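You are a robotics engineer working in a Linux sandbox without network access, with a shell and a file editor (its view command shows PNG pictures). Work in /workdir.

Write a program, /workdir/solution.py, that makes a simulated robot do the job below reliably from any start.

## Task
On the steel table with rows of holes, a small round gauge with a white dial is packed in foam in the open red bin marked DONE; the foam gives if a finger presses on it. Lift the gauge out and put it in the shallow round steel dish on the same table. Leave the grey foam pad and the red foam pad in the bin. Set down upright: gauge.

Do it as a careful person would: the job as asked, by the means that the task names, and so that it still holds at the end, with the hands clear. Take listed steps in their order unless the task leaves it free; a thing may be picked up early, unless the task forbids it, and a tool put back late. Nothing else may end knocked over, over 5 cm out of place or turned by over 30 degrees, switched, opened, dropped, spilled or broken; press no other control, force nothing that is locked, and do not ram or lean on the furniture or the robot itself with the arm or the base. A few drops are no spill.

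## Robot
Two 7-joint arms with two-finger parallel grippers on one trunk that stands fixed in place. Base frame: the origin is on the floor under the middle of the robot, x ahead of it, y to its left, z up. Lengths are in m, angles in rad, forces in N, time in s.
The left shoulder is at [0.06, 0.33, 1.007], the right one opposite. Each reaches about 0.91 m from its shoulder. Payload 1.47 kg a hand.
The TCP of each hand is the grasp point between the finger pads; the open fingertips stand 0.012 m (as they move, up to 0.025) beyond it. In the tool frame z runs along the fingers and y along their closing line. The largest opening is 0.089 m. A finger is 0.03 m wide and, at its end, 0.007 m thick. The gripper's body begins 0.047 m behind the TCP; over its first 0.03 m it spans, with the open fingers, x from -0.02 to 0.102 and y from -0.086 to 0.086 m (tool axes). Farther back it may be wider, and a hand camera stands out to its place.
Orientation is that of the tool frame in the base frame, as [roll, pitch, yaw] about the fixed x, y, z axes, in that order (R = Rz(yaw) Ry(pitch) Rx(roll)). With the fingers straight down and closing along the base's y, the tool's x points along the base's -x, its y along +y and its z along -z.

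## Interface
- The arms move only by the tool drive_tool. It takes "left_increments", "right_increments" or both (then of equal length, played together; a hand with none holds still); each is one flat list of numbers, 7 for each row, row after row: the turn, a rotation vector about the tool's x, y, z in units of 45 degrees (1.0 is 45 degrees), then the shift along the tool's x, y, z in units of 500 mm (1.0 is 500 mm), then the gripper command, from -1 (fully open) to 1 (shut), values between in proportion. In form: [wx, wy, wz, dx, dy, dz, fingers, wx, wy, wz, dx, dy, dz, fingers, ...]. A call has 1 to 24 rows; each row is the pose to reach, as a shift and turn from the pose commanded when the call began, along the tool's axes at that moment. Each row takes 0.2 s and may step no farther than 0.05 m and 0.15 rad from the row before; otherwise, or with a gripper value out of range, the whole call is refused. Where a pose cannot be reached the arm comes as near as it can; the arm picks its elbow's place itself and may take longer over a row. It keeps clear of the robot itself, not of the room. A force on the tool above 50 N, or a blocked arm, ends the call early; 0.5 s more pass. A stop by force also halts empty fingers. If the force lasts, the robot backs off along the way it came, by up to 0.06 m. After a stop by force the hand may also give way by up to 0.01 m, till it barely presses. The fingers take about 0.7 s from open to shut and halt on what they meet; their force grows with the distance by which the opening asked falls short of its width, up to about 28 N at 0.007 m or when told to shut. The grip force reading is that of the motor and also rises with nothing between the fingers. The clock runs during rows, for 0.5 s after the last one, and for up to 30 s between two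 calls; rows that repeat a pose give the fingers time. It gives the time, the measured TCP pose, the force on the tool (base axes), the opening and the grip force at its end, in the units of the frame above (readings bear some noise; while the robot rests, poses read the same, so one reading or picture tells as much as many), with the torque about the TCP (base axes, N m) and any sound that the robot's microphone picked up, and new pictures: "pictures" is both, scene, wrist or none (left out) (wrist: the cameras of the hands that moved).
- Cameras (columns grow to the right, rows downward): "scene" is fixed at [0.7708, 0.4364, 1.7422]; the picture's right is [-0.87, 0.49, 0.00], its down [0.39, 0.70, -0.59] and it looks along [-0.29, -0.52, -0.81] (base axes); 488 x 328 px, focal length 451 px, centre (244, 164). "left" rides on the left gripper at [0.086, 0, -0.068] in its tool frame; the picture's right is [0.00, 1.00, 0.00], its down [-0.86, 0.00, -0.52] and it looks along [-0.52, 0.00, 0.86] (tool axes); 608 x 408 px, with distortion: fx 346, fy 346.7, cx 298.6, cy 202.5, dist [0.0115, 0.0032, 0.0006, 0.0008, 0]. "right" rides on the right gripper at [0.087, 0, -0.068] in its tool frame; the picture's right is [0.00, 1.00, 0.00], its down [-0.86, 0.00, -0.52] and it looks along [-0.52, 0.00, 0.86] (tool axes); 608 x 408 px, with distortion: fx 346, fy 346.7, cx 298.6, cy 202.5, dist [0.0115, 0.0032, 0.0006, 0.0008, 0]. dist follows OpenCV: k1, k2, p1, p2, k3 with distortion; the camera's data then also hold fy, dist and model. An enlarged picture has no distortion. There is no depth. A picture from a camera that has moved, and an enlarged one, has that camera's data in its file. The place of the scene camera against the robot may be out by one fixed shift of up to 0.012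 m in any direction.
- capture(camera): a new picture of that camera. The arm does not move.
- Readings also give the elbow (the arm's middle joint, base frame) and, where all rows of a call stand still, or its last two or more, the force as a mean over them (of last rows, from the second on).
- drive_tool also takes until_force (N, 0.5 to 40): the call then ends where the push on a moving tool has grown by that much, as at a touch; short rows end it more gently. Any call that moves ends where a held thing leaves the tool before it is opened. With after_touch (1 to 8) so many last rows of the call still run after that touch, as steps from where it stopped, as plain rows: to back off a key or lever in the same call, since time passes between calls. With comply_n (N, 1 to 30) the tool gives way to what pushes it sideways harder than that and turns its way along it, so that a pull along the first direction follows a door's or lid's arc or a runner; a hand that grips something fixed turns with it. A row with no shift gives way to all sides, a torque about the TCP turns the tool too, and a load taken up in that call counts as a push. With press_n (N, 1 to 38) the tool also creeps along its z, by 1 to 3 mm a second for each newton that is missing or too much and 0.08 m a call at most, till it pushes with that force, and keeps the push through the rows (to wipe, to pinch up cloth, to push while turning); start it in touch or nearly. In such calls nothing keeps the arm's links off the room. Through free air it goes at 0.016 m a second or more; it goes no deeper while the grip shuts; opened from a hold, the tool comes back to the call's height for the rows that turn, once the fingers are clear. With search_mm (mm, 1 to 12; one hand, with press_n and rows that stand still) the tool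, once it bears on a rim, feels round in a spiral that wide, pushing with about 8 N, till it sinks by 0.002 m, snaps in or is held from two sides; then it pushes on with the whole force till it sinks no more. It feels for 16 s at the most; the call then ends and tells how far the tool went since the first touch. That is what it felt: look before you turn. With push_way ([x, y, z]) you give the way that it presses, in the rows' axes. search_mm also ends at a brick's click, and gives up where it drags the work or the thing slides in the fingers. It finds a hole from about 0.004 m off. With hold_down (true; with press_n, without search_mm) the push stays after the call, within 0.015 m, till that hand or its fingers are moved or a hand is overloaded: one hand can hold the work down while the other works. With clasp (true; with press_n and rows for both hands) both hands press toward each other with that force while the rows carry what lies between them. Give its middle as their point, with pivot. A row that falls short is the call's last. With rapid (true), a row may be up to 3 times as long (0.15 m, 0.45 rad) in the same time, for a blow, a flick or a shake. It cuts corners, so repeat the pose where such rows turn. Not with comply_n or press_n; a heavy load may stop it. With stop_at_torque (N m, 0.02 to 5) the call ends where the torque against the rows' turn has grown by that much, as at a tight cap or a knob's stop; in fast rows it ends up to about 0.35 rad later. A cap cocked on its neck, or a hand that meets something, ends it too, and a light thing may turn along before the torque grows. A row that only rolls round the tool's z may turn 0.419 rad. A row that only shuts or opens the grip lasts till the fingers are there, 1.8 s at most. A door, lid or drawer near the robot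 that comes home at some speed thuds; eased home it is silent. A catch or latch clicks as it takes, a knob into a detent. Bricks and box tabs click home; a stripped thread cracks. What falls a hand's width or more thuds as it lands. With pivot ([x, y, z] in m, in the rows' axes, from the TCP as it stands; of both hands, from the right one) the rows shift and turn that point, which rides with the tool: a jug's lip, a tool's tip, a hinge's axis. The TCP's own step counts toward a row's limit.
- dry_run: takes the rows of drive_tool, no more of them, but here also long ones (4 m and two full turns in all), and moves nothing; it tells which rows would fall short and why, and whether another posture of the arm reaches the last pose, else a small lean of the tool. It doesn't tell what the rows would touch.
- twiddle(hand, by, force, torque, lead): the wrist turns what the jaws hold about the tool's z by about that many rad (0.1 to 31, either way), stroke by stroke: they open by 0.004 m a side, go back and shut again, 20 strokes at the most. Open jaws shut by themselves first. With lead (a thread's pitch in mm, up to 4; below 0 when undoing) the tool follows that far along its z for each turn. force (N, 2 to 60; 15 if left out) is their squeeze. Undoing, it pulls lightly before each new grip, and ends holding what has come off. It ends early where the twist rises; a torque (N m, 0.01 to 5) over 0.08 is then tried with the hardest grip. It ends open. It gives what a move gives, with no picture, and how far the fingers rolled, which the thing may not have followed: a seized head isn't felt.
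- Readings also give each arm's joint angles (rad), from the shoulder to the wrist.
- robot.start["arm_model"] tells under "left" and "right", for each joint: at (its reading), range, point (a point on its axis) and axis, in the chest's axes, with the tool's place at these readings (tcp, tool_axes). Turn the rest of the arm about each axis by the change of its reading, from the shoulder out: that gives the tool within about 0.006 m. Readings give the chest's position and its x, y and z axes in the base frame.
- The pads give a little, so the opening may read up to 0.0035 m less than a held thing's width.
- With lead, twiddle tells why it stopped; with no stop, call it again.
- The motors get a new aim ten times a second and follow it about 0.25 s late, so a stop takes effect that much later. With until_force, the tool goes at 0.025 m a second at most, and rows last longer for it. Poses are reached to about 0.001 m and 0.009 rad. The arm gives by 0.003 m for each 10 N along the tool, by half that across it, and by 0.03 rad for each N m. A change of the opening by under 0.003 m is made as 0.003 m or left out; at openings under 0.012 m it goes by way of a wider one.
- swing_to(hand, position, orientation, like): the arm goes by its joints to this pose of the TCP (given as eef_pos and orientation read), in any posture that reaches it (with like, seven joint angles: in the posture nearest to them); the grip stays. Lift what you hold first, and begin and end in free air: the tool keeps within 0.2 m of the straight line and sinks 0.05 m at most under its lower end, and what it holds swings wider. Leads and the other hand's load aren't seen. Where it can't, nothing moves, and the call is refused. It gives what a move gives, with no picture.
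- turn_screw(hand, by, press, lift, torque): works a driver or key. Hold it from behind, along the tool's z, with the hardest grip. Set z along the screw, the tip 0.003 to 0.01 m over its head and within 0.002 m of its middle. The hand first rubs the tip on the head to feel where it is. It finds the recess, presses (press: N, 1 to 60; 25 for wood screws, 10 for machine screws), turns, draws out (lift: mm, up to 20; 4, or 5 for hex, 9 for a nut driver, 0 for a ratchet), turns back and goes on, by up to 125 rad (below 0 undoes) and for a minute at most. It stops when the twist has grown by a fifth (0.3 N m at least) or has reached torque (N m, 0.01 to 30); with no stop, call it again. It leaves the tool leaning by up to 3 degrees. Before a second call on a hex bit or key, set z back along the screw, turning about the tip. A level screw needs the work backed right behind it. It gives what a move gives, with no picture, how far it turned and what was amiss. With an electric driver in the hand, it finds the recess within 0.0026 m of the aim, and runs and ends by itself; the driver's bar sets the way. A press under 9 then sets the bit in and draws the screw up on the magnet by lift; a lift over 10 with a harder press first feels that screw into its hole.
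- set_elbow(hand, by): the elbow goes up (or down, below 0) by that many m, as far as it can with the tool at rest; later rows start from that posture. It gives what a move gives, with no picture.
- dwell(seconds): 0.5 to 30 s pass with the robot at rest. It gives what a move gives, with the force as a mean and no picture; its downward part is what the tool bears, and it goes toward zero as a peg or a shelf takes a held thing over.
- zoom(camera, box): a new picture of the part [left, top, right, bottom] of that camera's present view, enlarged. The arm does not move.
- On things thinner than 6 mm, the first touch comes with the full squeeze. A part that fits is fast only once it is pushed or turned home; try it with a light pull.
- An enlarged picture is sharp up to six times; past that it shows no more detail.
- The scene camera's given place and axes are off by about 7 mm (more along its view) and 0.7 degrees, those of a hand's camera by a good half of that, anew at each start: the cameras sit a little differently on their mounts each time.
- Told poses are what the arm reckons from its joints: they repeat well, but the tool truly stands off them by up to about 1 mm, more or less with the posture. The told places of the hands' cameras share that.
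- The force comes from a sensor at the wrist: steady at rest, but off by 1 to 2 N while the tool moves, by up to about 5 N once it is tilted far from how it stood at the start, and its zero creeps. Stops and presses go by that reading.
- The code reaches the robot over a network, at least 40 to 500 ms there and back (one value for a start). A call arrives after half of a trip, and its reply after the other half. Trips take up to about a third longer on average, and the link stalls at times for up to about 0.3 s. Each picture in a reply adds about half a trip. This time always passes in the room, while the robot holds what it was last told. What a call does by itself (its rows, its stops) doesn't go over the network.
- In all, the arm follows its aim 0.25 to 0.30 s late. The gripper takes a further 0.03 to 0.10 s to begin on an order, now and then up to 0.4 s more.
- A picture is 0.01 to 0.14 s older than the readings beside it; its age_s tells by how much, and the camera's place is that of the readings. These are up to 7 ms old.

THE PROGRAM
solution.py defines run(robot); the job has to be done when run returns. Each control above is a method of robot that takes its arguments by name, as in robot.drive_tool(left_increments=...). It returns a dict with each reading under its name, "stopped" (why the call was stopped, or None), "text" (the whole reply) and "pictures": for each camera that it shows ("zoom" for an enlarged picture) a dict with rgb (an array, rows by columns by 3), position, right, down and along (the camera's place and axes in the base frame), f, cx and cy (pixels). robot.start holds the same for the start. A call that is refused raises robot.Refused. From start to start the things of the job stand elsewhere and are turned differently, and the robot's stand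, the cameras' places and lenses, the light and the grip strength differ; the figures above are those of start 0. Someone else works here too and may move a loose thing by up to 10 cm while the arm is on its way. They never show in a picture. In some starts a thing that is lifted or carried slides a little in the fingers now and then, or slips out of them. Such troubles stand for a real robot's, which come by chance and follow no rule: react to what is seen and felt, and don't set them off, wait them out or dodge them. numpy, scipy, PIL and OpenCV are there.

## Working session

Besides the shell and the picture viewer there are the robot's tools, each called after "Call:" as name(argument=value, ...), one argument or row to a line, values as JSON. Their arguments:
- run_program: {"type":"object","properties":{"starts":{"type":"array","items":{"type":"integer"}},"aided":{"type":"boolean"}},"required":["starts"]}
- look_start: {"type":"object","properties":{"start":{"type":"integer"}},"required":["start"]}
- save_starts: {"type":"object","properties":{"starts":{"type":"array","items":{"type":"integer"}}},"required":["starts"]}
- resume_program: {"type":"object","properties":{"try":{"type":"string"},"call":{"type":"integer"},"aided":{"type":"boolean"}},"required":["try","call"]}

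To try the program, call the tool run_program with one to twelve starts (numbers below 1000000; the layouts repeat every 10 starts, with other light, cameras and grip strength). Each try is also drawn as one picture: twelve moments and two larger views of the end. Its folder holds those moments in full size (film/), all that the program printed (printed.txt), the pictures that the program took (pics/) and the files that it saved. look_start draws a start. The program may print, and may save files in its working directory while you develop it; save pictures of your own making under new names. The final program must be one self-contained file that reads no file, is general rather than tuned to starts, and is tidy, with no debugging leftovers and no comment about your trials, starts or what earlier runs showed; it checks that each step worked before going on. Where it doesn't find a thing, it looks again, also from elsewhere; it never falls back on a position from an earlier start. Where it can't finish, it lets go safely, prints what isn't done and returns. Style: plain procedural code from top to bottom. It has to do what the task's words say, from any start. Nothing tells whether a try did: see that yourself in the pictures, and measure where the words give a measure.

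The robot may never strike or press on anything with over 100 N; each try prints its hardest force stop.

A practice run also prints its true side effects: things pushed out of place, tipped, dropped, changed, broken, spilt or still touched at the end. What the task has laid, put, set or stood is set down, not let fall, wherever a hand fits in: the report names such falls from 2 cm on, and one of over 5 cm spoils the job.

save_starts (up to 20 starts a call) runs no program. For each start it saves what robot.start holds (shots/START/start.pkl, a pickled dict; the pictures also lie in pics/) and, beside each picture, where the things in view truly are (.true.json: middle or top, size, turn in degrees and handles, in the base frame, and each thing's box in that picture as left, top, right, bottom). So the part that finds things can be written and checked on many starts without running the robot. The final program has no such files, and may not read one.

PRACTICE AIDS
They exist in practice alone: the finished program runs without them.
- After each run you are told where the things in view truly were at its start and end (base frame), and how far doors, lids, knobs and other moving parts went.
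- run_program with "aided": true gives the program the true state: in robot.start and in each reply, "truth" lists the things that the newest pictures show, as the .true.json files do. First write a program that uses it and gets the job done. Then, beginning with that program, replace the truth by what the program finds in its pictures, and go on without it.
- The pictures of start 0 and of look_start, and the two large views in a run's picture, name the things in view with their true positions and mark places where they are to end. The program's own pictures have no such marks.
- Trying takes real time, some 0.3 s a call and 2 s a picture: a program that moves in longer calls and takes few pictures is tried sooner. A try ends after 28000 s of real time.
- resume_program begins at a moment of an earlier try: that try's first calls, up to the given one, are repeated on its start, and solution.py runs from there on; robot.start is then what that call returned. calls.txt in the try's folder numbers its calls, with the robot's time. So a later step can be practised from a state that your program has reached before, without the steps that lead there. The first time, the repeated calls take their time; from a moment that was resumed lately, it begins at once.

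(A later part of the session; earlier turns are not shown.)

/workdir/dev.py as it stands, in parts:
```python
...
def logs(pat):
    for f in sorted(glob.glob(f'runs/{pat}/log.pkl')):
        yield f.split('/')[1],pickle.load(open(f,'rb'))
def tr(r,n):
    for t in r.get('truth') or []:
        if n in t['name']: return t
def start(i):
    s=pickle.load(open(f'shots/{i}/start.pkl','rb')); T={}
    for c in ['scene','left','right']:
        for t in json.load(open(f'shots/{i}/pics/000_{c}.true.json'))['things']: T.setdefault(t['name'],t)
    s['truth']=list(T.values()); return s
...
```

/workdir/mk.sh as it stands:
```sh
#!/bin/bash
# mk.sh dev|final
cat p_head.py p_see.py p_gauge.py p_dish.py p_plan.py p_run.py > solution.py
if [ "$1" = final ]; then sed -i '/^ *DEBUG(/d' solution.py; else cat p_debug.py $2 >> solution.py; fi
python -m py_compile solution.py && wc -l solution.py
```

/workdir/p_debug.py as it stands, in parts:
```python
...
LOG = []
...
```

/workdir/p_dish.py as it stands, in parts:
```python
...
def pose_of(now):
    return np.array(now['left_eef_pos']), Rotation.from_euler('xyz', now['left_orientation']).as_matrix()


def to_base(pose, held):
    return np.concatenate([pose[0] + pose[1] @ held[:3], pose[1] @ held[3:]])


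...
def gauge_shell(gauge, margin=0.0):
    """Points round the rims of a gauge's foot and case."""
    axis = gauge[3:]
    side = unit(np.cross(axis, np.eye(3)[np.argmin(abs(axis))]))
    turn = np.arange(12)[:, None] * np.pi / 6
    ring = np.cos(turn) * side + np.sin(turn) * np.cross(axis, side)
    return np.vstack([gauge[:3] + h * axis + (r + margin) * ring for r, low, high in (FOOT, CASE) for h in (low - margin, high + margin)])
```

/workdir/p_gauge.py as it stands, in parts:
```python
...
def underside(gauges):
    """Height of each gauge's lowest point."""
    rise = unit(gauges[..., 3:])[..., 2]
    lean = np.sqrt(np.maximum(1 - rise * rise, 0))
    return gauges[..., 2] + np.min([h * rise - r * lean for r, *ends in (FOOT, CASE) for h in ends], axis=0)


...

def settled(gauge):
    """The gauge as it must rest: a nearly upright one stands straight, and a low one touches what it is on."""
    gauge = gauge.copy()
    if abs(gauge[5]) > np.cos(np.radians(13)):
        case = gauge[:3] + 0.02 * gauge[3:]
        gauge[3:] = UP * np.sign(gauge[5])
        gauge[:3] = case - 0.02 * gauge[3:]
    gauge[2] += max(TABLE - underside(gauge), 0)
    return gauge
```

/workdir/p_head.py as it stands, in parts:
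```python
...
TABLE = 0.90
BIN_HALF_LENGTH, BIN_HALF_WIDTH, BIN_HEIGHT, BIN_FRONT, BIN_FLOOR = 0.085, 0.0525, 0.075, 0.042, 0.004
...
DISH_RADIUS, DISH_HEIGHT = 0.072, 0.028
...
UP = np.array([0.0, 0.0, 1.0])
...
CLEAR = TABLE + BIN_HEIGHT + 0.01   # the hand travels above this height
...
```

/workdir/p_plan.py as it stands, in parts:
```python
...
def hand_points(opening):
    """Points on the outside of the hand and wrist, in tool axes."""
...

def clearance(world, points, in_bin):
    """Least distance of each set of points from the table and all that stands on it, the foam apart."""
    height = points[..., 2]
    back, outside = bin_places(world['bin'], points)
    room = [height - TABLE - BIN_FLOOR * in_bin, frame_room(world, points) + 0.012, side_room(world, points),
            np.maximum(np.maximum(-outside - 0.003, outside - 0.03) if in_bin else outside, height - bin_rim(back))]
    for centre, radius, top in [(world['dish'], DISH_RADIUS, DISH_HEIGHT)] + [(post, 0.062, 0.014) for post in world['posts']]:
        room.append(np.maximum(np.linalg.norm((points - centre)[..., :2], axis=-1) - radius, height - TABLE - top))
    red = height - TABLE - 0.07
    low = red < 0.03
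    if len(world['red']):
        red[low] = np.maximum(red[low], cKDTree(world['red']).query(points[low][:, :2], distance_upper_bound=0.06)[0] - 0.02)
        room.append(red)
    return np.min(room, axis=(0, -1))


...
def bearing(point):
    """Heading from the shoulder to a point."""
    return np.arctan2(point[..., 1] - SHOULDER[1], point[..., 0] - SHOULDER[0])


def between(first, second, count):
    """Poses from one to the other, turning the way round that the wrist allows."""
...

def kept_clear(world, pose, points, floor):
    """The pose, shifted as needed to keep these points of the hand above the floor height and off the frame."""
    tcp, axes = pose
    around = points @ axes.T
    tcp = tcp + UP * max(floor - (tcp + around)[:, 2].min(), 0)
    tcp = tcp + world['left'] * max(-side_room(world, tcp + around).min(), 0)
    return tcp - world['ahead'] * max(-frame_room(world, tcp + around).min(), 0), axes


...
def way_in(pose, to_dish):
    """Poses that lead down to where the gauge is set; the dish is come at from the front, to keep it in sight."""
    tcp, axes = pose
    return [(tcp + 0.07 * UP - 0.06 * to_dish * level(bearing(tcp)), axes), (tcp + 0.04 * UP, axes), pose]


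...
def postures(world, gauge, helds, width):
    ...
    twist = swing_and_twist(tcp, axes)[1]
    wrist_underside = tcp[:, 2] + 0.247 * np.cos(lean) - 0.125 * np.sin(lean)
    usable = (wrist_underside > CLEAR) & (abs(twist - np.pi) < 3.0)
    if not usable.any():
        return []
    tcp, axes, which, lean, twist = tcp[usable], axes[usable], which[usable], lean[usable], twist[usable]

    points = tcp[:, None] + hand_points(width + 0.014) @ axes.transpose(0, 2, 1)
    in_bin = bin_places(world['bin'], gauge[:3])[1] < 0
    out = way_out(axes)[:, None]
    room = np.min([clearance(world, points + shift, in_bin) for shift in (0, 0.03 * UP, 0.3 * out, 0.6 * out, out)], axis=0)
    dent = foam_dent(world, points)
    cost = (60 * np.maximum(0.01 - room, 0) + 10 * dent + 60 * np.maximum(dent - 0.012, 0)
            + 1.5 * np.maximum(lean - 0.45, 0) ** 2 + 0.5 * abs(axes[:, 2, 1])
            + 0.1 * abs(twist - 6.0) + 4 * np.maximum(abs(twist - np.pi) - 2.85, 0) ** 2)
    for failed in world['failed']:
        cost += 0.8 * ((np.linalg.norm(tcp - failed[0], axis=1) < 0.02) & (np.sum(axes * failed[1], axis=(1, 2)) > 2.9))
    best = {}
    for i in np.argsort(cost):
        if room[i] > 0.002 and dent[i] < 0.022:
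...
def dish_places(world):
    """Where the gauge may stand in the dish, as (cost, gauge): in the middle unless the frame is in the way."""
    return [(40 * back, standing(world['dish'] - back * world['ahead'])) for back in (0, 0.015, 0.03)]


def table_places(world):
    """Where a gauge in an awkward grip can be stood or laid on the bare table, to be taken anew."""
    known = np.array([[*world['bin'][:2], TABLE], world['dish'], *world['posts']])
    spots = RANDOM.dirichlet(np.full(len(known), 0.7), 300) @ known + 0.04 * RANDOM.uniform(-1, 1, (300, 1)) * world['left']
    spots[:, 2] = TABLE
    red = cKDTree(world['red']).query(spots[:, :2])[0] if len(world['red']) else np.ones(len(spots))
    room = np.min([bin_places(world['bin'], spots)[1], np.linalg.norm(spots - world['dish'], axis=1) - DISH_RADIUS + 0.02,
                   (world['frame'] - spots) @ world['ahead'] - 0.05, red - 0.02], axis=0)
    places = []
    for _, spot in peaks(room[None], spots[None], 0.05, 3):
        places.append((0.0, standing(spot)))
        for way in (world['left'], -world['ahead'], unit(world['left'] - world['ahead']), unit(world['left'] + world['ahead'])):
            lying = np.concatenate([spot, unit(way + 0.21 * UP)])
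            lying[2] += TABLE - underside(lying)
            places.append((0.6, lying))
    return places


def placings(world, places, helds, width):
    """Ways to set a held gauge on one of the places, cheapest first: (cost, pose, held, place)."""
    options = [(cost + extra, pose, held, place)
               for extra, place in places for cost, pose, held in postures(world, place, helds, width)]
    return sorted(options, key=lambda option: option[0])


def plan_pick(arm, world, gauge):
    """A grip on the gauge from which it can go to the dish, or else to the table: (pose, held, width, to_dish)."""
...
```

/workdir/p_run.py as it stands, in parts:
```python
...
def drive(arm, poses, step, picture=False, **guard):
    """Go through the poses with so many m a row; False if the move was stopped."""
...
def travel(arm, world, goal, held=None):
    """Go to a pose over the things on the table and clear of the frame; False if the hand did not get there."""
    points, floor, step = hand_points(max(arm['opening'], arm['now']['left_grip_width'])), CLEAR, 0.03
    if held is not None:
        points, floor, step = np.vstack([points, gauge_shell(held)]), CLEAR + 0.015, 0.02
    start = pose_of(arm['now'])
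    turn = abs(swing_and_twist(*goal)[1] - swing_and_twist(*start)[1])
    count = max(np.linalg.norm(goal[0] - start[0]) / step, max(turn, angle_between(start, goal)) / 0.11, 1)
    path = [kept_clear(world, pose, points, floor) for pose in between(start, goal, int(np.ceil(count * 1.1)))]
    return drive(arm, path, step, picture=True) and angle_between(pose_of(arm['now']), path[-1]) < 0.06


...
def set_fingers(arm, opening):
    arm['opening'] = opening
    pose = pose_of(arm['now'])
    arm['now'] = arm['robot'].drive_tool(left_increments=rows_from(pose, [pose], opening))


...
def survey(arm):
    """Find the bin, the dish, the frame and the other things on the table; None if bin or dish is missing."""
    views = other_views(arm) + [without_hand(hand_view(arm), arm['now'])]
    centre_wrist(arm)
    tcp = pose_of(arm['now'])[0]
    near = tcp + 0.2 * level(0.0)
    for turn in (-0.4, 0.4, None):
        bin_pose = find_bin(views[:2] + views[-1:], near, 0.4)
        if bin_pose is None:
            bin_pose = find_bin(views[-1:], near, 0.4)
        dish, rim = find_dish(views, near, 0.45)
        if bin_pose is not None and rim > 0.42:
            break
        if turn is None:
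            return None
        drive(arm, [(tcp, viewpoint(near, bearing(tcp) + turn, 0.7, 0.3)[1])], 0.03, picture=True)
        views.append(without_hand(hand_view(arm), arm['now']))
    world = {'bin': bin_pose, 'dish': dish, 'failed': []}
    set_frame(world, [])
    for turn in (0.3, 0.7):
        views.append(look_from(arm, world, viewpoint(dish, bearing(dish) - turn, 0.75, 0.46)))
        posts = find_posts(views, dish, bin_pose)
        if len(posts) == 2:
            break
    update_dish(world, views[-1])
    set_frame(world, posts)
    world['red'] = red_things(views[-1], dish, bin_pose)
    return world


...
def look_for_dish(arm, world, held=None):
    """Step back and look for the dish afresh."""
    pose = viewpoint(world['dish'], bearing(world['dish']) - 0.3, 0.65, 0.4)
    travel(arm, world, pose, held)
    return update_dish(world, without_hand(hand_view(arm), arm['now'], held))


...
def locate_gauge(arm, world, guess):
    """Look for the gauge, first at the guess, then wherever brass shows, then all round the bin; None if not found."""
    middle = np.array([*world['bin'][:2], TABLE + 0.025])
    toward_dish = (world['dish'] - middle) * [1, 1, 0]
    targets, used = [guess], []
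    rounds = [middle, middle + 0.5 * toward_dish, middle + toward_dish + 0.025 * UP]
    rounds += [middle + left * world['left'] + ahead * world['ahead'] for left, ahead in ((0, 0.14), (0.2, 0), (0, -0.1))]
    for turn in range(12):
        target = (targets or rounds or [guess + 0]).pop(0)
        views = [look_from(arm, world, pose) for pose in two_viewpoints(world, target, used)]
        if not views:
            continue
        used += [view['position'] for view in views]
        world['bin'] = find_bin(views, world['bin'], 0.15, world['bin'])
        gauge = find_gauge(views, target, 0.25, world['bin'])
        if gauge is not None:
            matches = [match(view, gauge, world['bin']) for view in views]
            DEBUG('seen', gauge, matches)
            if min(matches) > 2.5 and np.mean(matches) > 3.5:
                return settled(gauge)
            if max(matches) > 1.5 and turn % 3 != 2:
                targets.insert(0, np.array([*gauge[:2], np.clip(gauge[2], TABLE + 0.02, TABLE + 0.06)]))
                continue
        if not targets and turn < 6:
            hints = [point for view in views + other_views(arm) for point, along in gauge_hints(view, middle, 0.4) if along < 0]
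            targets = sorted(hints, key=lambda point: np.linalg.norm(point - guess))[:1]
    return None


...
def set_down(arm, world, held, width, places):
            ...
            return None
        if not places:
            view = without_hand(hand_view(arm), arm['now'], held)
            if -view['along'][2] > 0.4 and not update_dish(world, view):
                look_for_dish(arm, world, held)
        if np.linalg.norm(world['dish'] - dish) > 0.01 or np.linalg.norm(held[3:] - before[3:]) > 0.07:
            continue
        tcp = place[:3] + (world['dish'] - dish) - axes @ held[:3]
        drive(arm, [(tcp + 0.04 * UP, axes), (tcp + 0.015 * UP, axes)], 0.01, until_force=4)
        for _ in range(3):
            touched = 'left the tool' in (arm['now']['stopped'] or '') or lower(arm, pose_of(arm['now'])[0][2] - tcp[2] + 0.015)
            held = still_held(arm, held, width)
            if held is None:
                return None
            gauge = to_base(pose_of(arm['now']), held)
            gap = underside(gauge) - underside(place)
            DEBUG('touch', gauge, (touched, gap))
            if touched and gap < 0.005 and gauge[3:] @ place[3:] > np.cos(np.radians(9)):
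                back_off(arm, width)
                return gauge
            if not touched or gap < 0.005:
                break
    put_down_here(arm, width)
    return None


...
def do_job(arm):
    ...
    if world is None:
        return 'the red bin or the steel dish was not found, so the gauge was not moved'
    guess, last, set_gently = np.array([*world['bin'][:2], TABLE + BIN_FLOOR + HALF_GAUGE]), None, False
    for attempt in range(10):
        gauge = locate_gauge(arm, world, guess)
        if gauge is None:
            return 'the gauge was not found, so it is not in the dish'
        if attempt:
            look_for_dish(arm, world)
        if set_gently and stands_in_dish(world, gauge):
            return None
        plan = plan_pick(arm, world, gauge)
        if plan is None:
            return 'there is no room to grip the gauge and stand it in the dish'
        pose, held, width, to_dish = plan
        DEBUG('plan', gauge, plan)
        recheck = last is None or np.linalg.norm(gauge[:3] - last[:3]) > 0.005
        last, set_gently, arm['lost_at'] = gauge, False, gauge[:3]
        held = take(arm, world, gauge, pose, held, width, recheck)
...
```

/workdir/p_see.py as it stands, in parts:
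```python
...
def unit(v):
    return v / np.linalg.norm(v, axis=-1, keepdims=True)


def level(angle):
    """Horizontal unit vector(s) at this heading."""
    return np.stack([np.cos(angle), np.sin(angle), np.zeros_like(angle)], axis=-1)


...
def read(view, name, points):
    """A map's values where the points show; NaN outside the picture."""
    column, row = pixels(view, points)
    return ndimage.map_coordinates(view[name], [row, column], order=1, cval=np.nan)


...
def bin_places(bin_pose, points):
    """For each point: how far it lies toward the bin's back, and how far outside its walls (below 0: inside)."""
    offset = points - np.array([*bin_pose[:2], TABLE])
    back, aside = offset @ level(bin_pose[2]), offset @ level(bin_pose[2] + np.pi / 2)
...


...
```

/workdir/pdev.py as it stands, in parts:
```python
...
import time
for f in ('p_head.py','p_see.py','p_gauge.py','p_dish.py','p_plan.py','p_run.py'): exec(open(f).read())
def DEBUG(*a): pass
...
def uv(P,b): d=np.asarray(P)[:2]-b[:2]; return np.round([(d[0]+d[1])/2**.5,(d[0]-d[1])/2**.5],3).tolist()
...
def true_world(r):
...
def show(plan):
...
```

View /workdir/m.png

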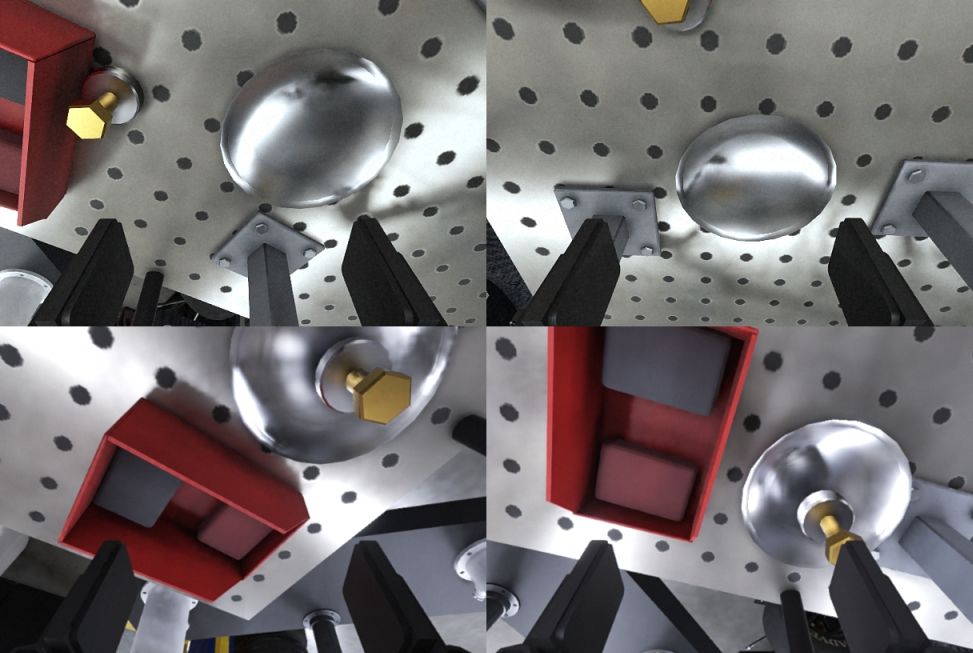

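```bash
cd /workdir && python - <<'EOF'
s=open('p_gauge.py').read()
s=s.replace("def settled(gauge):","def settled(world, gauge):")
s=s.replace("""    gauge[2] += max(TABLE - underside(gauge), 0)
""","""    in_bin = bin_places(world['bin'], gauge[:3])[1] < 0
    in_dish = np.linalg.norm((gauge[:3] - world['dish'])[:2]) < DISH_RADIUS - 0.015 and underside(gauge) > TABLE + 0.012
    gauge[2] += max(TABLE + (BIN_FLOOR if in_bin else DISH_HEIGHT * in_dish) - underside(gauge), 0)
""")
open('p_gauge.py','w').write(s)

s=open('p_plan.py').read()
s=s.replace("""            lying = np.concatenate([spot, unit(way + 0.21 * UP)])
            lying[2] += TABLE - underside(lying)
            places.append((0.6, lying))
""","""            for cost, rise in ((0.6, 0.21), (1.0, -0.35)):
                lying = np.concatenate([spot, unit(way + rise * UP)])
                lying[2] += TABLE - underside(lying)
                places.append((cost, lying))
""")
s=s.replace('''"""Where a gauge in an awkward grip can be stood or laid on the bare table, to be taken anew."""''','''"""Where a gauge in an awkward grip can be stood, laid or tipped onto its side on the bare table, to be taken anew."""''')
s=s.replace('''def kept_clear(world, pose, points, floor):
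    """The pose, shifted as needed to keep these points of the hand above the floor height and off the frame."""
    tcp, axes = pose
    around = points @ axes.T
    tcp = tcp + UP * max(floor - (tcp + around)[:, 2].min(), 0)
''','''def kept_clear(world, pose, points, floor, dip=0.0):
    """The pose, shifted to keep these points off the frame and above the floor height, less the dip where nothing tall stands."""
    tcp, axes = pose
    around = points @ axes.T
    free = np.minimum(bin_places(world['bin'], tcp + around)[1] - 0.02, red_distance(world, tcp + around) - 0.05)
    tcp = tcp + UP * max(np.max(floor - np.clip(free, 0, dip) - (tcp + around)[:, 2]), 0)
''')
s=s.replace('''    red = height - TABLE - 0.07
    low = red < 0.03
    if len(world['red']):
        red[low] = np.maximum(red[low], cKDTree(world['red']).query(points[low][:, :2], distance_upper_bound=0.06)[0] - 0.02)
        room.append(red)
    return np.min(room, axis=(0, -1))
''','''    red = height - TABLE - 0.07
    low = red < 0.03
    red[low] = np.maximum(red[low], red_distance(world, points[low]) - 0.02)
    return np.min(room + [red], axis=(0, -1))
''')
s=s.replace('''def clearance(world, points, in_bin):''','''def red_distance(world, points):
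    """How far each point is, over the table, from the other red things; infinite from 0.12 m on."""
    return cKDTree(world['red']).query(points[:, :2], distance_upper_bound=0.12)[0]


def clearance(world, points, in_bin):''')
s=s.replace("""    red = cKDTree(world['red']).query(spots[:, :2])[0] if len(world['red']) else np.ones(len(spots))
""","")
s=s.replace("@ world['ahead'] - 0.05, red - 0.02], axis=0)","@ world['ahead'] - 0.05, red_distance(world, spots) - 0.02], axis=0)")
s=s.replace("[(tcp + 0.07 * UP - 0.06 * to_dish * level(bearing(tcp)), axes), (tcp + 0.04 * UP, axes), pose]","[(tcp + 0.04 * UP - 0.06 * to_dish * level(bearing(tcp)), axes), (tcp + 0.03 * UP, axes), pose]")
open('p_plan.py','w').write(s)

s=open('p_run.py').read()
s=s.replace("""    points, floor, step = hand_points(max(arm['opening'], arm['now']['left_grip_width'])), CLEAR, 0.03
    if held is not None:
        points, floor, step = np.vstack([points, gauge_shell(held)]), CLEAR + 0.015, 0.02
""","""    points, floor, dip, step = hand_points(max(arm['opening'], arm['now']['left_grip_width'])), CLEAR, 0.0, 0.03
    if held is not None:
        points, floor, dip, step = np.vstack([points, gauge_shell(held)]), CLEAR + 0.015, 0.035, 0.02
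""")
s=s.replace("kept_clear(world, pose, points, floor) for pose","kept_clear(world, pose, points, floor, dip) for pose")
s=s.replace("world = {'bin': bin_pose, 'dish': dish, 'failed': []}","world = {'bin': bin_pose, 'dish': dish, 'red': np.empty((0, 2)), 'failed': []}")
s=s.replace("                return settled(gauge)\n","                return gauge\n")
s=s.replace("""            look_for_dish(arm, world)
        if set_gently""","""            look_for_dish(arm, world)
        gauge = settled(world, gauge)
        if set_gently""")
s=s.replace("drive(arm, [(tcp + 0.04 * UP, axes), (tcp + 0.015 * UP, axes)], 0.01, until_force=4)","drive(arm, [(tcp + 0.03 * UP, axes), (tcp + 0.012 * UP, axes)], 0.01, until_force=4)")
open('p_run.py','w').write(s)
EOF
cat > t4.py <<'EOF'
exec(open('pdev.py').read())
def in_reach(arm,poses): return True
print(cKDTree(np.empty((0,2))).query(np.zeros((2,2)),distance_upper_bound=.12)[0])
def go(i,g,b=None):
    w=true_world(start(i))
    if b is not None: w['bin']=np.array(b)
    g=settled(w,np.array(g,float)); t0=time.time(); p=plan_pick(None,w,g); print(i,g.round(3),show(p),round(time.time()-t0,1))
    if p:
        o=placings(w,dish_places(w) if p[3] else table_places(w),p[1][None],p[2])
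        for c,q,h,pl in o[:2]: print('    ',round(c,2),show((q,h,p[2],0)),uv(pl[:3],w['bin']),pl[3:].round(2))
go(1,[0.419, 0.111, 0.93, -0.143, -0.775, 0.616],[0.424, 0.142, 0.785])
go(4,[0.531, 0.112, 0.928,0,0,-1],[0.442,0.119,np.radians(55)])
go(5,[0.516, 0.012, 0.949,0,0,-1])
EOF
python t4.py
```

```text
[inf inf]
1 [ 0.419  0.111  0.932 -0.143 -0.775  0.616] z 0.935 lean 22 twist 109 beta -74 off [-11.0, 0.0, 15.0] w 0.0258 dish False 1.1
     0.97 z 0.928 lean 4 twist 315 beta -74 off [-11.0, 0.0, 15.0] w 0.0258 dish 0 [-0.036, 0.153] [-0.15  0.97  0.21]
     0.99 z 0.928 lean 4 twist 303 beta -74 off [-11.0, 0.0, 15.0] w 0.0258 dish 0 [0.082, 0.123] [-0.15  0.97  0.21]
4 [ 0.531  0.112  0.928 -0.    -0.    -1.   ] z 0.952 lean 22 twist 170 beta -158 off [0.0, 0.0, 0.0] w 0.0258 dish False 0.8
     1.92 z 0.938 lean 49 twist 205 beta -158 off [0.0, 0.0, 0.0] w 0.0258 dish 0 [0.188, 0.115] [ 0.93  0.14 -0.33]
5 [ 0.516  0.012  0.956 -0.    -0.    -1.   ] z 0.980 lean 34 twist 290 beta -146 off [0.0, 0.0, 0.0] w 0.0258 dish False 1.0
     1.22 z 0.938 lean 37 twist 250 beta -146 off [0.0, 0.0, 0.0] w 0.0258 dish 0 [0.182, 0.128] [ 0.56  0.76 -0.33]
     1.32 z 0.938 lean 37 twist 204 beta -146 off [0.0, 0.0, 0.0] w 0.0258 dish 0 [0.182, 0.128] [ 0.93  0.14 -0.33]
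```

```bash
cd /workdir && cat > x2.py <<'EOF'
_take=take
DROPS=[]
def take(arm, world, gauge, pose, held, width, recheck):
    held=_take(arm, world, gauge, pose, held, width, recheck)
    if held is None or DROPS: return held
    DROPS.append(1)
    rng=np.random.default_rng(int(LOG[0]['left_eef_pos'][2]*1e4+LOG[0]['left_eef_pos'][1]*1e6))
    tcp,axes=pose_of(arm['now']); share=rng.uniform(LOW,HIGH)
    if share<0: drive(arm,[(tcp+UP*share*0.1+np.r_[rng.normal(size=2)*0.003,0],axes)],0.02)
    else:
        goal=way_in(placings(world,dish_places(world),held[None],width)[0][1],True)[0]
        travel(arm,world,between((tcp,axes),goal,100)[int(share*100)],held)
    open('debug.txt','a').write(f'DROP share {share:.2f}\n')
    arm['lost_at']=to_base(pose_of(arm['now']),held)[:3]
    set_fingers(arm,0.056); arm['robot'].dwell(seconds=0.5)
    return None
LOW,HIGH=0.05,0.85
EOF
./mk.sh dev x2.py
```

```text
1128 solution.py
```

Call:
run_program(
  starts=[14,15,16,17,18,19,24,26],
  aided=true,
)

```text
start 14: the program ran to its end; ended at 149 s after 43 calls; force stops 0; side effects: none; picture: runs/019_start14/film.png
truly, at the start (base frame, m): screw-in compression gauge middle [0.46, 0.106, 0.933], turned -45.0 degrees; magnetic parts dish middle [0.681, 0.054, 0.914], turned -8.0 degrees; foam applicator middle [0.496, 0.143, 0.922]; scouring pad middle [0.423, 0.069, 0.915]; finished parts bin middle [0.46, 0.106, 0.937], turned -45.0 degrees; red valve spring retainer middle [0.615, 0.304, 0.955], slid to -0.0 (shut 0.0, open 0.016); valve spring middle [0.615, 0.304, 0.917], turned -45.0 degrees
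truly, at the end (base frame, m): screw-in compression gauge middle [0.683, 0.051, 0.957], turned -102.0 degrees; magnetic parts dish middle [0.681, 0.054, 0.914], turned -8.0 degrees; foam applicator middle [0.494, 0.145, 0.922]; scouring pad middle [0.42, 0.071, 0.915]; finished parts bin middle [0.456, 0.108, 0.937], turned -45.0 degrees; red valve spring retainer middle [0.615, 0.304, 0.955], slid to -0.0 (shut 0.0, open 0.016); valve spring middle [0.615, 0.304, 0.917], turned -45.0 degrees
truly, parts that move: red valve spring retainer slides from 0 (shut) to 16 (open) mm: -0 at the start, -0 to -0 on the way, -0 at the end
The gauge stands upright in the dish.

start 15: the program ran to its end; ended at 100 s after 29 calls; force stops 0; side effects: none; picture: runs/019_start15/film.png
truly, at the start (base frame, m): screw-in compression gauge middle [0.424, 0.142, 0.933], turned -45.0 degrees; magnetic parts dish middle [0.52, 0.021, 0.914], turned 125.0 degrees; foam applicator middle [0.461, 0.178, 0.922]; scouring pad middle [0.387, 0.105, 0.915]; finished parts bin middle [0.424, 0.142, 0.937], turned -45.0 degrees; red valve spring retainer middle [0.58, 0.34, 0.955], slid to -0.0 (shut 0.0, open 0.016); valve spring middle [0.58, 0.34, 0.917], turned -45.0 degrees
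truly, at the end (base frame, m): screw-in compression gauge middle [0.519, 0.022, 0.957], turned 96.0 degrees; magnetic parts dish middle [0.52, 0.021, 0.914], turned 125.0 degrees; foam applicator middle [0.465, 0.181, 0.922]; scouring pad middle [0.385, 0.108, 0.915]; finished parts bin middle [0.424, 0.145, 0.937], turned -45.0 degrees
truly, parts that move: red valve spring retainer slides from 0 (shut) to 16 (open) mm: -0 at the start, -0 to -0 on the way, -0 at the end
The gauge stands upright in the dish.

start 16: the program ran to its end; ended at 139 s after 44 calls; force stops 0; side effects: none; picture: runs/019_start16/film.png
truly, at the start (base frame, m): screw-in compression gauge middle [0.495, 0.071, 0.933], turned -45.0 degrees; magnetic parts dish middle [0.733, 0.029, 0.914], turned 26.0 degrees; foam applicator middle [0.532, 0.108, 0.922]; scouring pad middle [0.458, 0.034, 0.915]; plush toy middle [0.63, -0.332, 1.315], turned -20.0 degrees; finished parts bin middle [0.495, 0.071, 0.937], turned -45.0 degrees; red valve spring retainer middle [0.65, 0.269, 0.955], slid to -0.0 (shut 0.0, open 0.016)
truly, at the end (base frame, m): screw-in compression gauge middle [0.727, 0.026, 0.957], turned 151.0 degrees; magnetic parts dish middle [0.733, 0.029, 0.914], turned 26.0 degrees; foam applicator middle [0.53, 0.109, 0.922]; scouring pad middle [0.455, 0.036, 0.915]; finished parts bin middle [0.492, 0.073, 0.937], turned -44.0 degrees; plush toy middle [0.63, -0.332, 1.315], turned -20.0 degrees
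truly, parts that move: red valve spring retainer slides from 0 (shut) to 16 (open) mm: -0 at the start, -0 to -0 on the way, -0 at the end
The gauge stands upright in the dish.

start 17: the program ran to its end; ended at 170 s after 55 calls; force stops 0; side effects: none; picture: runs/019_start17/film.png
truly, at the start (base frame, m): screw-in compression gauge middle [0.495, 0.142, 0.933], turned -45.0 degrees; magnetic parts dish middle [0.707, 0.058, 0.914], turned 158.0 degrees; foam applicator middle [0.532, 0.178, 0.922]; scouring pad middle [0.458, 0.105, 0.915]; finished parts bin middle [0.495, 0.142, 0.937], turned -45.0 degrees; plush toy middle [0.63, -0.261, 1.315], turned -20.0 degrees; red valve spring retainer middle [0.65, 0.34, 0.955], slid to -0.0 (shut 0.0, open 0.016)
truly, at the end (base frame, m): screw-in compression gauge middle [0.711, 0.057, 0.957], turned 66.0 degrees; magnetic parts dish middle [0.707, 0.058, 0.914], turned 158.0 degrees; foam applicator middle [0.53, 0.178, 0.922]; scouring pad middle [0.456, 0.106, 0.915]; finished parts bin middle [0.492, 0.143, 0.937], turned -46.0 degrees; red valve spring retainer middle [0.65, 0.34, 0.955], slid to -0.0 (shut 0.0, open 0.016); valve spring middle [0.65, 0.34, 0.917], turned -45.0 degrees; plush toy middle [0.63, -0.261, 1.315], turned -20.0 degrees
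truly, parts that move: red valve spring retainer slides from 0 (shut) to 16 (open) mm: -0 at the start, -0 to -0 on the way, -0 at the end
The gauge is not where it was.
The gauge stands upright in the dish.

start 18: the program ran to its end; ended at 100 s after 30 calls; force stops 0; side effects: dish was pushed out of place; picture: runs/019_start18/film.png
truly, at the start (base frame, m): screw-in compression gauge middle [0.46, 0.177, 0.933], turned -45.0 degrees; magnetic parts dish middle [0.679, 0.176, 0.914], turned -124.0 degrees; foam applicator middle [0.496, 0.214, 0.922]; scouring pad middle [0.423, 0.14, 0.915]; finished parts bin middle [0.46, 0.177, 0.937], turned -45.0 degrees; red valve spring retainer middle [0.615, 0.375, 0.955], slid to -0.0 (shut 0.0, open 0.016); valve spring middle [0.615, 0.375, 0.917], turned -45.0 degrees
truly, at the end (base frame, m): screw-in compression gauge middle [0.687, 0.184, 0.957], turned 167.0 degrees; magnetic parts dish middle [0.69, 0.186, 0.914], turned -92.0 degrees; foam applicator middle [0.497, 0.215, 0.922]; scouring pad middle [0.423, 0.14, 0.915]; red valve spring retainer middle [0.615, 0.375, 0.955], slid to -0.0 (shut 0.0, open 0.016); valve spring middle [0.615, 0.375, 0.917], turned -45.0 degrees; finished parts bin middle [0.459, 0.177, 0.937], turned -45.0 degrees
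truly, parts that move: red valve spring retainer slides from 0 (shut) to 16 (open) mm: -0 at the start, -0 to -0 on the way, -0 at the end
The gauge stands upright in the dish.

start 19: the program ran to its end; ended at 86 s after 27 calls; force stops 0; side effects: none; picture: runs/019_start19/film.png
truly, at the start (base frame, m): screw-in compression gauge middle [0.46, 0.106, 0.933], turned -45.0 degrees; magnetic parts dish middle [0.698, 0.2, 0.914], turned 120.0 degrees; foam applicator middle [0.496, 0.143, 0.922]; scouring pad middle [0.423, 0.069, 0.915]; plush toy middle [0.595, -0.297, 1.315], turned -20.0 degrees; finished parts bin middle [0.46, 0.106, 0.937], turned -45.0 degrees; red valve spring retainer middle [0.615, 0.304, 0.955], slid to -0.0 (shut 0.0, open 0.016); valve spring middle [0.615, 0.304, 0.917], turned -45.0 degrees
truly, at the end (base frame, m): screw-in compression gauge middle [0.698, 0.202, 0.957], turned 33.0 degrees; magnetic parts dish middle [0.698, 0.2, 0.914], turned 120.0 degrees; foam applicator middle [0.496, 0.141, 0.922]; scouring pad middle [0.423, 0.069, 0.915]; red valve spring retainer middle [0.615, 0.304, 0.955], slid to -0.0 (shut 0.0, open 0.016); valve spring middle [0.615, 0.304, 0.917], turned -45.0 degrees; finished parts bin middle [0.46, 0.106, 0.937], turned -45.0 degrees; plush toy middle [0.595, -0.297, 1.315], turned -20.0 degrees
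truly, parts that move: red valve spring retainer slides from 0 (shut) to 16 (open) mm: -0 at the start, -0 to -0 on the way, -0 at the end
The gauge stands upright in the dish.

start 24: the program ran to its end; ended at 214 s after 73 calls; force stops 0; side effects: none; picture: runs/019_start24/film.png
truly, at the start (base frame, m): screw-in compression gauge middle [0.46, 0.106, 0.933], turned -45.0 degrees; magnetic parts dish middle [0.681, 0.055, 0.914], turned -8.0 degrees; foam applicator middle [0.496, 0.143, 0.922]; scouring pad middle [0.423, 0.07, 0.915]; finished parts bin middle [0.46, 0.106, 0.937], turned -45.0 degrees; red valve spring retainer middle [0.615, 0.304, 0.955], slid to -0.0 (shut 0.0, open 0.016); valve spring middle [0.615, 0.304, 0.917], turned -45.0 degrees
truly, at the end (base frame, m): screw-in compression gauge middle [0.682, 0.053, 0.957], turned -125.0 degrees; magnetic parts dish middle [0.681, 0.055, 0.914], turned -8.0 degrees; foam applicator middle [0.493, 0.149, 0.922]; scouring pad middle [0.422, 0.071, 0.915]; red valve spring retainer middle [0.615, 0.304, 0.955], slid to -0.0 (shut 0.0, open 0.016); finished parts bin middle [0.455, 0.111, 0.937], turned -42.0 degrees; valve spring middle [0.615, 0.304, 0.917], turned -45.0 degrees
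truly, parts that move: red valve spring retainer slides from 0 (shut) to 16 (open) mm: -0 at the start, -0 to -0 on the way, -0 at the end
The gauge slipped out of the fingers.
The gauge slipped out of the fingers.
The gauge stands upright in the dish.

start 26: the program ran to its end; ended at 107 s after 35 calls; force stops 0; side effects: none; picture: runs/019_start26/film.png
truly, at the start (base frame, m): screw-in compression gauge middle [0.495, 0.071, 0.933], turned -45.0 degrees; magnetic parts dish middle [0.733, 0.029, 0.914], turned 26.0 degrees; foam applicator middle [0.532, 0.108, 0.922]; scouring pad middle [0.458, 0.034, 0.915]; finished parts bin middle [0.495, 0.071, 0.937], turned -45.0 degrees; red valve spring retainer middle [0.65, 0.269, 0.955], slid to -0.0 (shut 0.0, open 0.016); plush toy middle [0.63, -0.332, 1.315], turned -20.0 degrees; valve spring middle [0.65, 0.269, 0.917], turned -45.0 degrees
truly, at the end (base frame, m): screw-in compression gauge middle [0.735, 0.025, 0.957], turned 68.0 degrees; magnetic parts dish middle [0.733, 0.029, 0.914], turned 26.0 degrees; foam applicator middle [0.519, 0.095, 0.922]; scouring pad middle [0.458, 0.031, 0.915]; finished parts bin middle [0.494, 0.071, 0.937], turned -45.0 degrees; red valve spring retainer middle [0.65, 0.269, 0.955], slid to -0.0 (shut 0.0, open 0.016); valve spring middle [0.65, 0.269, 0.917], turned -45.0 degrees; plush toy middle [0.63, -0.332, 1.315], turned -20.0 degrees
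truly, parts that move: red valve spring retainer slides from 0 (shut) to 16 (open) mm: -0 at the start, -0 to -0 on the way, -0 at the end
The gauge is not where it was.
The gauge stands upright in the dish.
```

```bash
cd /workdir; for d in runs/019_start{18,17,24,26,16}; do echo $d; sed -n '/DROP/,$p' $d/debug.txt | grep -vE "^(stop.*force on the tool changed)" | cut -c1-140; done; cat > t3.py <<'EOF'
exec(open('pdev.py').read())
n,L=next(logs('019_start18'))
for r in L:
    T=tr(r,'dish')
    if 'clock' in r: print(r['clock'],T and (T['centre'],T['yaw']),r.get('left_contact_force'),r.get('left_grip_width')) if T else None
EOF
python t3.py
```

```text
runs/019_start18
DROP share 0.59
seen t54 [0.568, 0.019, 0.916] tilt 77 [8.64, 7.555] ([-3.0, -2.0, -2.0], 78)
plan t59 [0.568, 0.019, 0.919] tilt 77 z 0.938 lean 44 twist 189 beta 34 off [-11.0, 0.0, 10.0] w 0.044 dish True ([-3.0, -2.0, 1.0], 78)
near t68 [0.572, 0.022, 0.919] tilt 78 [8.023, 0.005] ([1.0, 1.0, 1.0], 78)
held t77 [0.569, 0.019, 1.025] tilt 77 7.273 ([-1.0, -0.0, 2.0], 77)
held t86 [0.632, 0.196, 1.003] tilt 0 7.263 ([2.0, -0.0, 0.0], 2)
held t94 [0.69, 0.184, 0.958] tilt 0 7.546 ([2.0, -1.0, -0.0], 2)
touch t94 [0.69, 0.184, 0.958] tilt 0 [1.0, 0.0] ([2.0, -1.0, -0.0], 2)
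near t100 [0.688, 0.183, 0.956] tilt 0 [6.789, 0.003] ([1.0, -1.0, -1.0], 0)
runs/019_start17
DROP share 0.53
seen t50 [0.547, 0.09, 0.915] tilt 76 [8.96, 6.538] ([-3.0, -1.0, -4.0], 78)
plan t54 [0.547, 0.09, 0.919] tilt 76 z 0.930 lean 14 twist 339 beta -180 off [0.0, 0.0, 11.0] w 0.058 dish False ([-3.0, -1.0, 0.0], 78)
near t58 [0.544, 0.098, 0.923] tilt 82 [0.94, 0.008] ([-6.0, 7.0, 4.0], 78)
seen t64 [0.547, 0.089, 0.914] tilt 78 [5.992, 6.847] ([-3.0, -2.0, -5.0], 78)
plan t69 [0.547, 0.089, 0.919] tilt 78 z 0.930 lean 12 twist 337 beta -180 off [0.0, 0.0, 11.0] w 0.058 dish False ([-3.0, -2.0, 0.0], 78)
held t84 [0.546, 0.09, 1.014] tilt 78 7.986 ([-1.0, 1.0, -1.0], 77)
held t93 [0.636, 0.131, 0.995] tilt 78 8.734 ([1.0, -1.0, 1.0], 78)
held t100 [0.635, 0.135, 0.915] tilt 78 8.913 ([-0.0, 1.0, -4.0], 78)
touch t100 [0.635, 0.135, 0.915] tilt 78 [1.0, -0.004] ([-0.0, 1.0, -4.0], 78)
seen t115 [0.635, 0.134, 0.915] tilt 77 [7.144, 7.828] ([-0.0, 1.0, -3.0], 77)
dry left hand would fall short: row 3, 4, 5, 6, 7, 8, 9, 10, 11, 12, 13, 14 (row 3: joint 7 at its end (1 is at the shoulder); short by 0.02
dry left hand would fall short: row 3, 4, 5, 6, 7, 8, 9, 10, 11, 12, 13, 14 (row 3: joint 7 at its end (1 is at the shoulder); short by 0.02
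dry left hand would fall short: row 3, 4, 5, 6, 7, 8, 9, 10, 11, 12, 13, 14 (row 3: joint 7 at its end (1 is at the shoulder); short by 0.01
plan t120 [0.635, 0.134, 0.919] tilt 77 z 0.935 lean 28 twist 248 beta -50 off [6.0, 0.0, 10.0] w 0.044 dish True ([-0.0, 1.0, 1.0], 77)
near t126 [0.635, 0.135, 0.915] tilt 75 [4.008, 0.003] ([-0.0, 2.0, -3.0], 77)
held t135 [0.635, 0.135, 1.023] tilt 76 2.737 ([1.0, 1.0, 0.0], 77)
held t142 [0.649, 0.081, 0.992] tilt 0 3.314 ([1.0, -1.0, -1.0], 1)
held t150 [0.71, 0.058, 0.959] tilt 1 3.878 ([-0.0, -0.0, 1.0], 2)
touch t150 [0.71, 0.058, 0.959] tilt 1 [1.0, 0.002] ([-0.0, -0.0, 1.0], 2)
near t155 [0.71, 0.063, 0.963] tilt 12 [4.004, 0.003] ([-1.0, 6.0, 6.0], 0)
seen t165 [0.709, 0.057, 0.956] tilt 0 [6.059, 6.231] ([-2.0, 0.0, -1.0], 0)
runs/019_start24
DROP share 0.43
seen t77 [0.578, 0.125, 0.916] tilt 84 [5.198, 8.611] ([-1.0, 2.0, -3.0], 79)
plan t83 [0.578, 0.125, 0.921] tilt 84 z 0.933 lean 4 twist 179 beta -80 off [0.0, 0.0, 10.0] w 0.044 dish False ([-1.0, 2.0, 2.0], 79)
near t92 [0.58, 0.123, 0.916] tilt 80 [6.26, 0.003] ([1.0, 0.0, -3.0], 79)
held t102 [0.58, 0.125, 1.024] tilt 84 4.169 ([1.0, 1.0, 0.0], 80)
held t111 [0.595, 0.11, 1.011] tilt 70 4.484 ([-2.0, 1.0, -4.0], 74)
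held t116 [0.539, 0.004, 0.984] tilt 78 3.556 ([-2.0, -1.0, -5.0], 82)
held t123 [0.543, 0.006, 0.916] tilt 78 4.266 ([-1.0, -1.0, -3.0], 79)
touch t123 [0.543, 0.006, 0.916] tilt 78 [1.0, -0.003] ([-1.0, -1.0, -3.0], 79)
seen t134 [0.545, 0.009, 0.915] tilt 80 [7.402, 8.038] ([1.0, 2.0, -4.0], 79)
dry left hand would fall short: row 3, 4, 5, 6, 7, 8, 9, 10, 11, 12, 13, 14, 15, 16, 17, 18, 19, 20, 21, 22, 23, 24 (row 3: joint 7 at its e
dry left hand would fall short: row 3, 4, 5, 6, 7, 8, 9, 10, 11, 12, 13, 14, 15, 16, 17, 18, 19, 20, 21, 22, 23, 24 (row 3: joint 7 at its e
plan t138 [0.545, 0.009, 0.919] tilt 80 z 0.935 lean 24 twist 267 beta -56 off [6.0, 0.0, 10.0] w 0.044 dish True ([1.0, 2.0, 0.0], 79)
near t144 [0.543, 0.007, 0.915] tilt 79 [4.372, 0.002] ([-1.0, 0.0, -4.0], 79)
stop t153.2 stopped in row 7 (left hand): the held thing left the tool;  F [0.2, 0.6, -0.3]
seen t161 [0.553, -0.006, 0.915] tilt 80 [7.488, 7.563] ([1.0, 2.0, -4.0], 80)
dry left hand would fall short: row 3, 4, 5, 6, 7, 8, 9, 10, 11, 12, 13, 14, 15, 16, 17, 18, 19, 20, 21, 22, 23, 24 (row 3: joint 7 at its e
dry left hand would fall short: row 3, 4, 5, 6, 7, 8, 9, 10, 11, 12, 13, 14, 15, 16, 17, 18, 19, 20, 21, 22, 23, 24 (row 3: joint 7 at its e
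dry left hand would fall short: row 3, 4, 5, 6, 7, 8, 9, 10, 11, 12, 13, 14 (row 3: joint 7 at its end (1 is at the shoulder); short by 0.02
plan t166 [0.553, -0.006, 0.92] tilt 80 z 0.935 lean 24 twist 270 beta -56 off [6.0, 0.0, 10.0] w 0.044 dish True ([1.0, 2.0, 1.0], 80)
near t172 [0.552, -0.007, 0.916] tilt 80 [5.267, 0.001] ([-0.0, 1.0, -3.0], 80)
held t182 [0.553, -0.006, 1.023] tilt 80 3.384 ([1.0, 2.0, -1.0], 80)
held t188 [0.626, 0.082, 0.996] tilt 0 3.776 ([1.0, 1.0, 0.0], 0)
held t195 [0.683, 0.054, 0.957] tilt 0 3.928 ([1.0, 1.0, -0.0], 0)
touch t195 [0.683, 0.054, 0.957] tilt 0 [1.0, -0.0] ([1.0, 1.0, -0.0], 0)
near t201 [0.671, 0.056, 0.957] tilt 22 [3.305, 0.004] ([-11.0, 3.0, 0.0], 0)
seen t209 [0.682, 0.052, 0.953] tilt 0 [5.519, 4.901] ([0.0, -1.0, -4.0], 0)
runs/019_start26
DROP share 0.28
seen t49 [0.454, 0.042, 0.942] tilt 82 [6.159, 8.395] ([-3.0, 2.0, -0.0], 81)
dry left hand would fall short: row 4, 5, 6, 7, 8, 9, 10, 11, 12, 13 (row 4: joint 7 at its end (1 is at the shoulder); short by 0.017 m and
plan t53 [0.454, 0.042, 0.942] tilt 82 z 0.954 lean 33 twist 326 beta -50 off [11.0, 0.0, 5.0] w 0.044 dish True ([-3.0, 2.0, -0.0], 81)
near t57 [0.457, 0.033, 0.935] tilt 78 [1.83, 0.002] ([-0.0, -7.0, -7.0], 81)
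seen t64 [0.456, 0.042, 0.94] tilt 82 [8.82, 7.147] ([-1.0, 2.0, -2.0], 81)
dry left hand would fall short: row 4, 5, 6, 7, 8, 9, 10, 11, 12, 13 (row 4: joint 7 at its end (1 is at the shoulder); short by 0.016 m and
plan t69 [0.456, 0.042, 0.94] tilt 82 z 0.946 lean 32 twist 329 beta -56 off [6.0, 0.0, 0.0] w 0.044 dish True ([-1.0, 2.0, -2.0], 81)
held t84 [0.456, 0.04, 1.025] tilt 82 3.113 ([-1.0, -0.0, -1.0], 82)
held t93 [0.675, 0.056, 0.999] tilt 0 2.98 ([2.0, -0.0, 1.0], 1)
held t101 [0.736, 0.025, 0.958] tilt 0 3.414 ([1.0, 0.0, 1.0], 1)
touch t101 [0.736, 0.025, 0.958] tilt 0 [1.0, 0.001] ([1.0, 0.0, 1.0], 1)
near t106 [0.739, 0.026, 0.956] tilt 8 [2.587, 0.0] ([4.0, 1.0, -1.0], 0)
runs/019_start16
DROP share 0.78
seen t50 [0.604, 0.048, 0.914] tilt 78 [9.232, 8.303] ([-4.0, -1.0, -4.0], 78)
plan t53 [0.604, 0.048, 0.919] tilt 78 z 0.929 lean 4 twist 221 beta 82 off [0.0, 0.0, 15.0] w 0.0258 dish False ([-4.0, -1.0, 1.0], 78)
near t61 [0.609, 0.05, 0.918] tilt 75 [9.987, 0.004] ([1.0, 1.0, -0.0], 78)
held t69 [0.608, 0.049, 1.022] tilt 78 8.874 ([0.0, -0.0, -1.0], 78)
held t77 [0.618, 0.01, 0.974] tilt 78 8.545 ([5.0, 9.0, -10.0], 78)
held t84 [0.609, -0.006, 0.915] tilt 78 7.799 ([2.0, 2.0, -3.0], 78)
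touch t84 [0.609, -0.006, 0.915] tilt 78 [1.0, -0.004] ([2.0, 2.0, -3.0], 78)
seen t102 [0.607, -0.008, 0.914] tilt 78 [7.246, 7.808] ([0.0, -0.0, -4.0], 78)
plan t106 [0.607, -0.008, 0.919] tilt 78 z 0.937 lean 22 twist 265 beta -56 off [11.0, 0.0, 10.0] w 0.044 dish True ([0.0, -0.0, 1.0], 78)
near t111 [0.607, -0.007, 0.915] tilt 78 [5.38, 0.004] ([-0.0, 1.0, -3.0], 78)
held t120 [0.607, -0.008, 1.023] tilt 79 3.311 ([0.0, 0.0, -0.0], 78)
held t126 [0.676, 0.053, 0.996] tilt 0 3.809 ([2.0, 0.0, -1.0], 1)
held t134 [0.728, 0.027, 0.958] tilt 0 3.907 ([1.0, -0.0, 1.0], 1)
touch t134 [0.728, 0.027, 0.958] tilt 0 [1.0, 0.001] ([1.0, -0.0, 1.0], 1)
near t139 [0.73, 0.028, 0.955] tilt 1 [3.449, 0.001] ([3.0, 2.0, -2.0], 0)
0.0 ([0.679, 0.176, 0.914], -124.0) [0.0, 0.0, 0.0] 0.0887
3.2 ([0.679, 0.176, 0.914], -124.0) [-0.3, 0.3, 0.1] 0.0887
9.1 ([0.679, 0.176, 0.914], -124.0) [-0.1, -0.1, 0.1] 0.0887
11.8 ([0.679, 0.176, 0.914], -124.0) [0.1, 0.0, 0.1] 0.0887
16.0 ([0.679, 0.176, 0.914], -124.0) [-0.6, 0.2, 0.3] 0.0887
19.2 ([0.679, 0.176, 0.914], -124.0) [-0.4, 0.3, 0.1] 0.0887
27.4 ([0.679, 0.176, 0.914], -124.0) [-0.5, 0.0, 0.1] 0.058
32.3 ([0.679, 0.176, 0.914], -124.0) [-0.9, -0.1, 2.9] 0.058
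34.0 ([0.679, 0.176, 0.914], -124.0) [-1.6, -0.1, 3.4] 0.0435
36.6 ([0.679, 0.176, 0.914], -124.0) [-0.4, 0.0, -1.3] 0.0435
40.1 ([0.679, 0.176, 0.914], -124.0) [-0.6, 0.2, -0.9] 0.0435
41.3 ([0.69, 0.186, 0.914], -92.0) [-0.5, 0.5, 0.2] 0.0557
42.5 ([0.69, 0.186, 0.914], -92.0) [-0.4, 0.5, 0.1] 0.0557
48.0 ([0.69, 0.186, 0.914], -92.0) [-0.5, 0.5, 0.1] 0.0887
49.6 ([0.69, 0.186, 0.914], -92.0) [-0.2, 0.0, 0.8] 0.0887
54.2 ([0.69, 0.186, 0.914], -92.0) [-0.4, 0.4, 0.2] 0.0887
58.7 ([0.69, 0.186, 0.914], -92.0) [-0.6, 0.4, 0.2] 0.0887
65.3 ([0.69, 0.186, 0.914], -92.0) [-0.6, 0.1, 0.5] 0.0577
67.8 ([0.69, 0.186, 0.914], -92.0) [-0.8, 0.4, 0.5] 0.0577
72.8 ([0.69, 0.186, 0.914], -92.0) [-0.7, 0.5, 0.5] 0.0577
74.7 ([0.69, 0.186, 0.914], -92.0) [-0.4, 0.4, 0.7] 0.0444
77.4 ([0.69, 0.186, 0.914], -92.0) [-0.4, 0.5, -1.2] 0.0444
84.0 ([0.69, 0.186, 0.914], -92.0) [-0.5, 0.2, -1.1] 0.0444
86.5 ([0.69, 0.186, 0.914], -92.0) [-0.4, 0.2, -1.1] 0.0444
91.8 ([0.69, 0.186, 0.914], -92.0) [-0.7, 0.5, -1.0] 0.0444
94.3 ([0.69, 0.186, 0.914], -92.0) [-0.5, 0.2, 0.7] 0.0441
96.9 ([0.69, 0.186, 0.914], -92.0) [-0.7, 0.3, 0.5] 0.0621
99.6 ([0.69, 0.186, 0.914], -92.0) [-0.6, 0.3, 0.3] 0.0621
```

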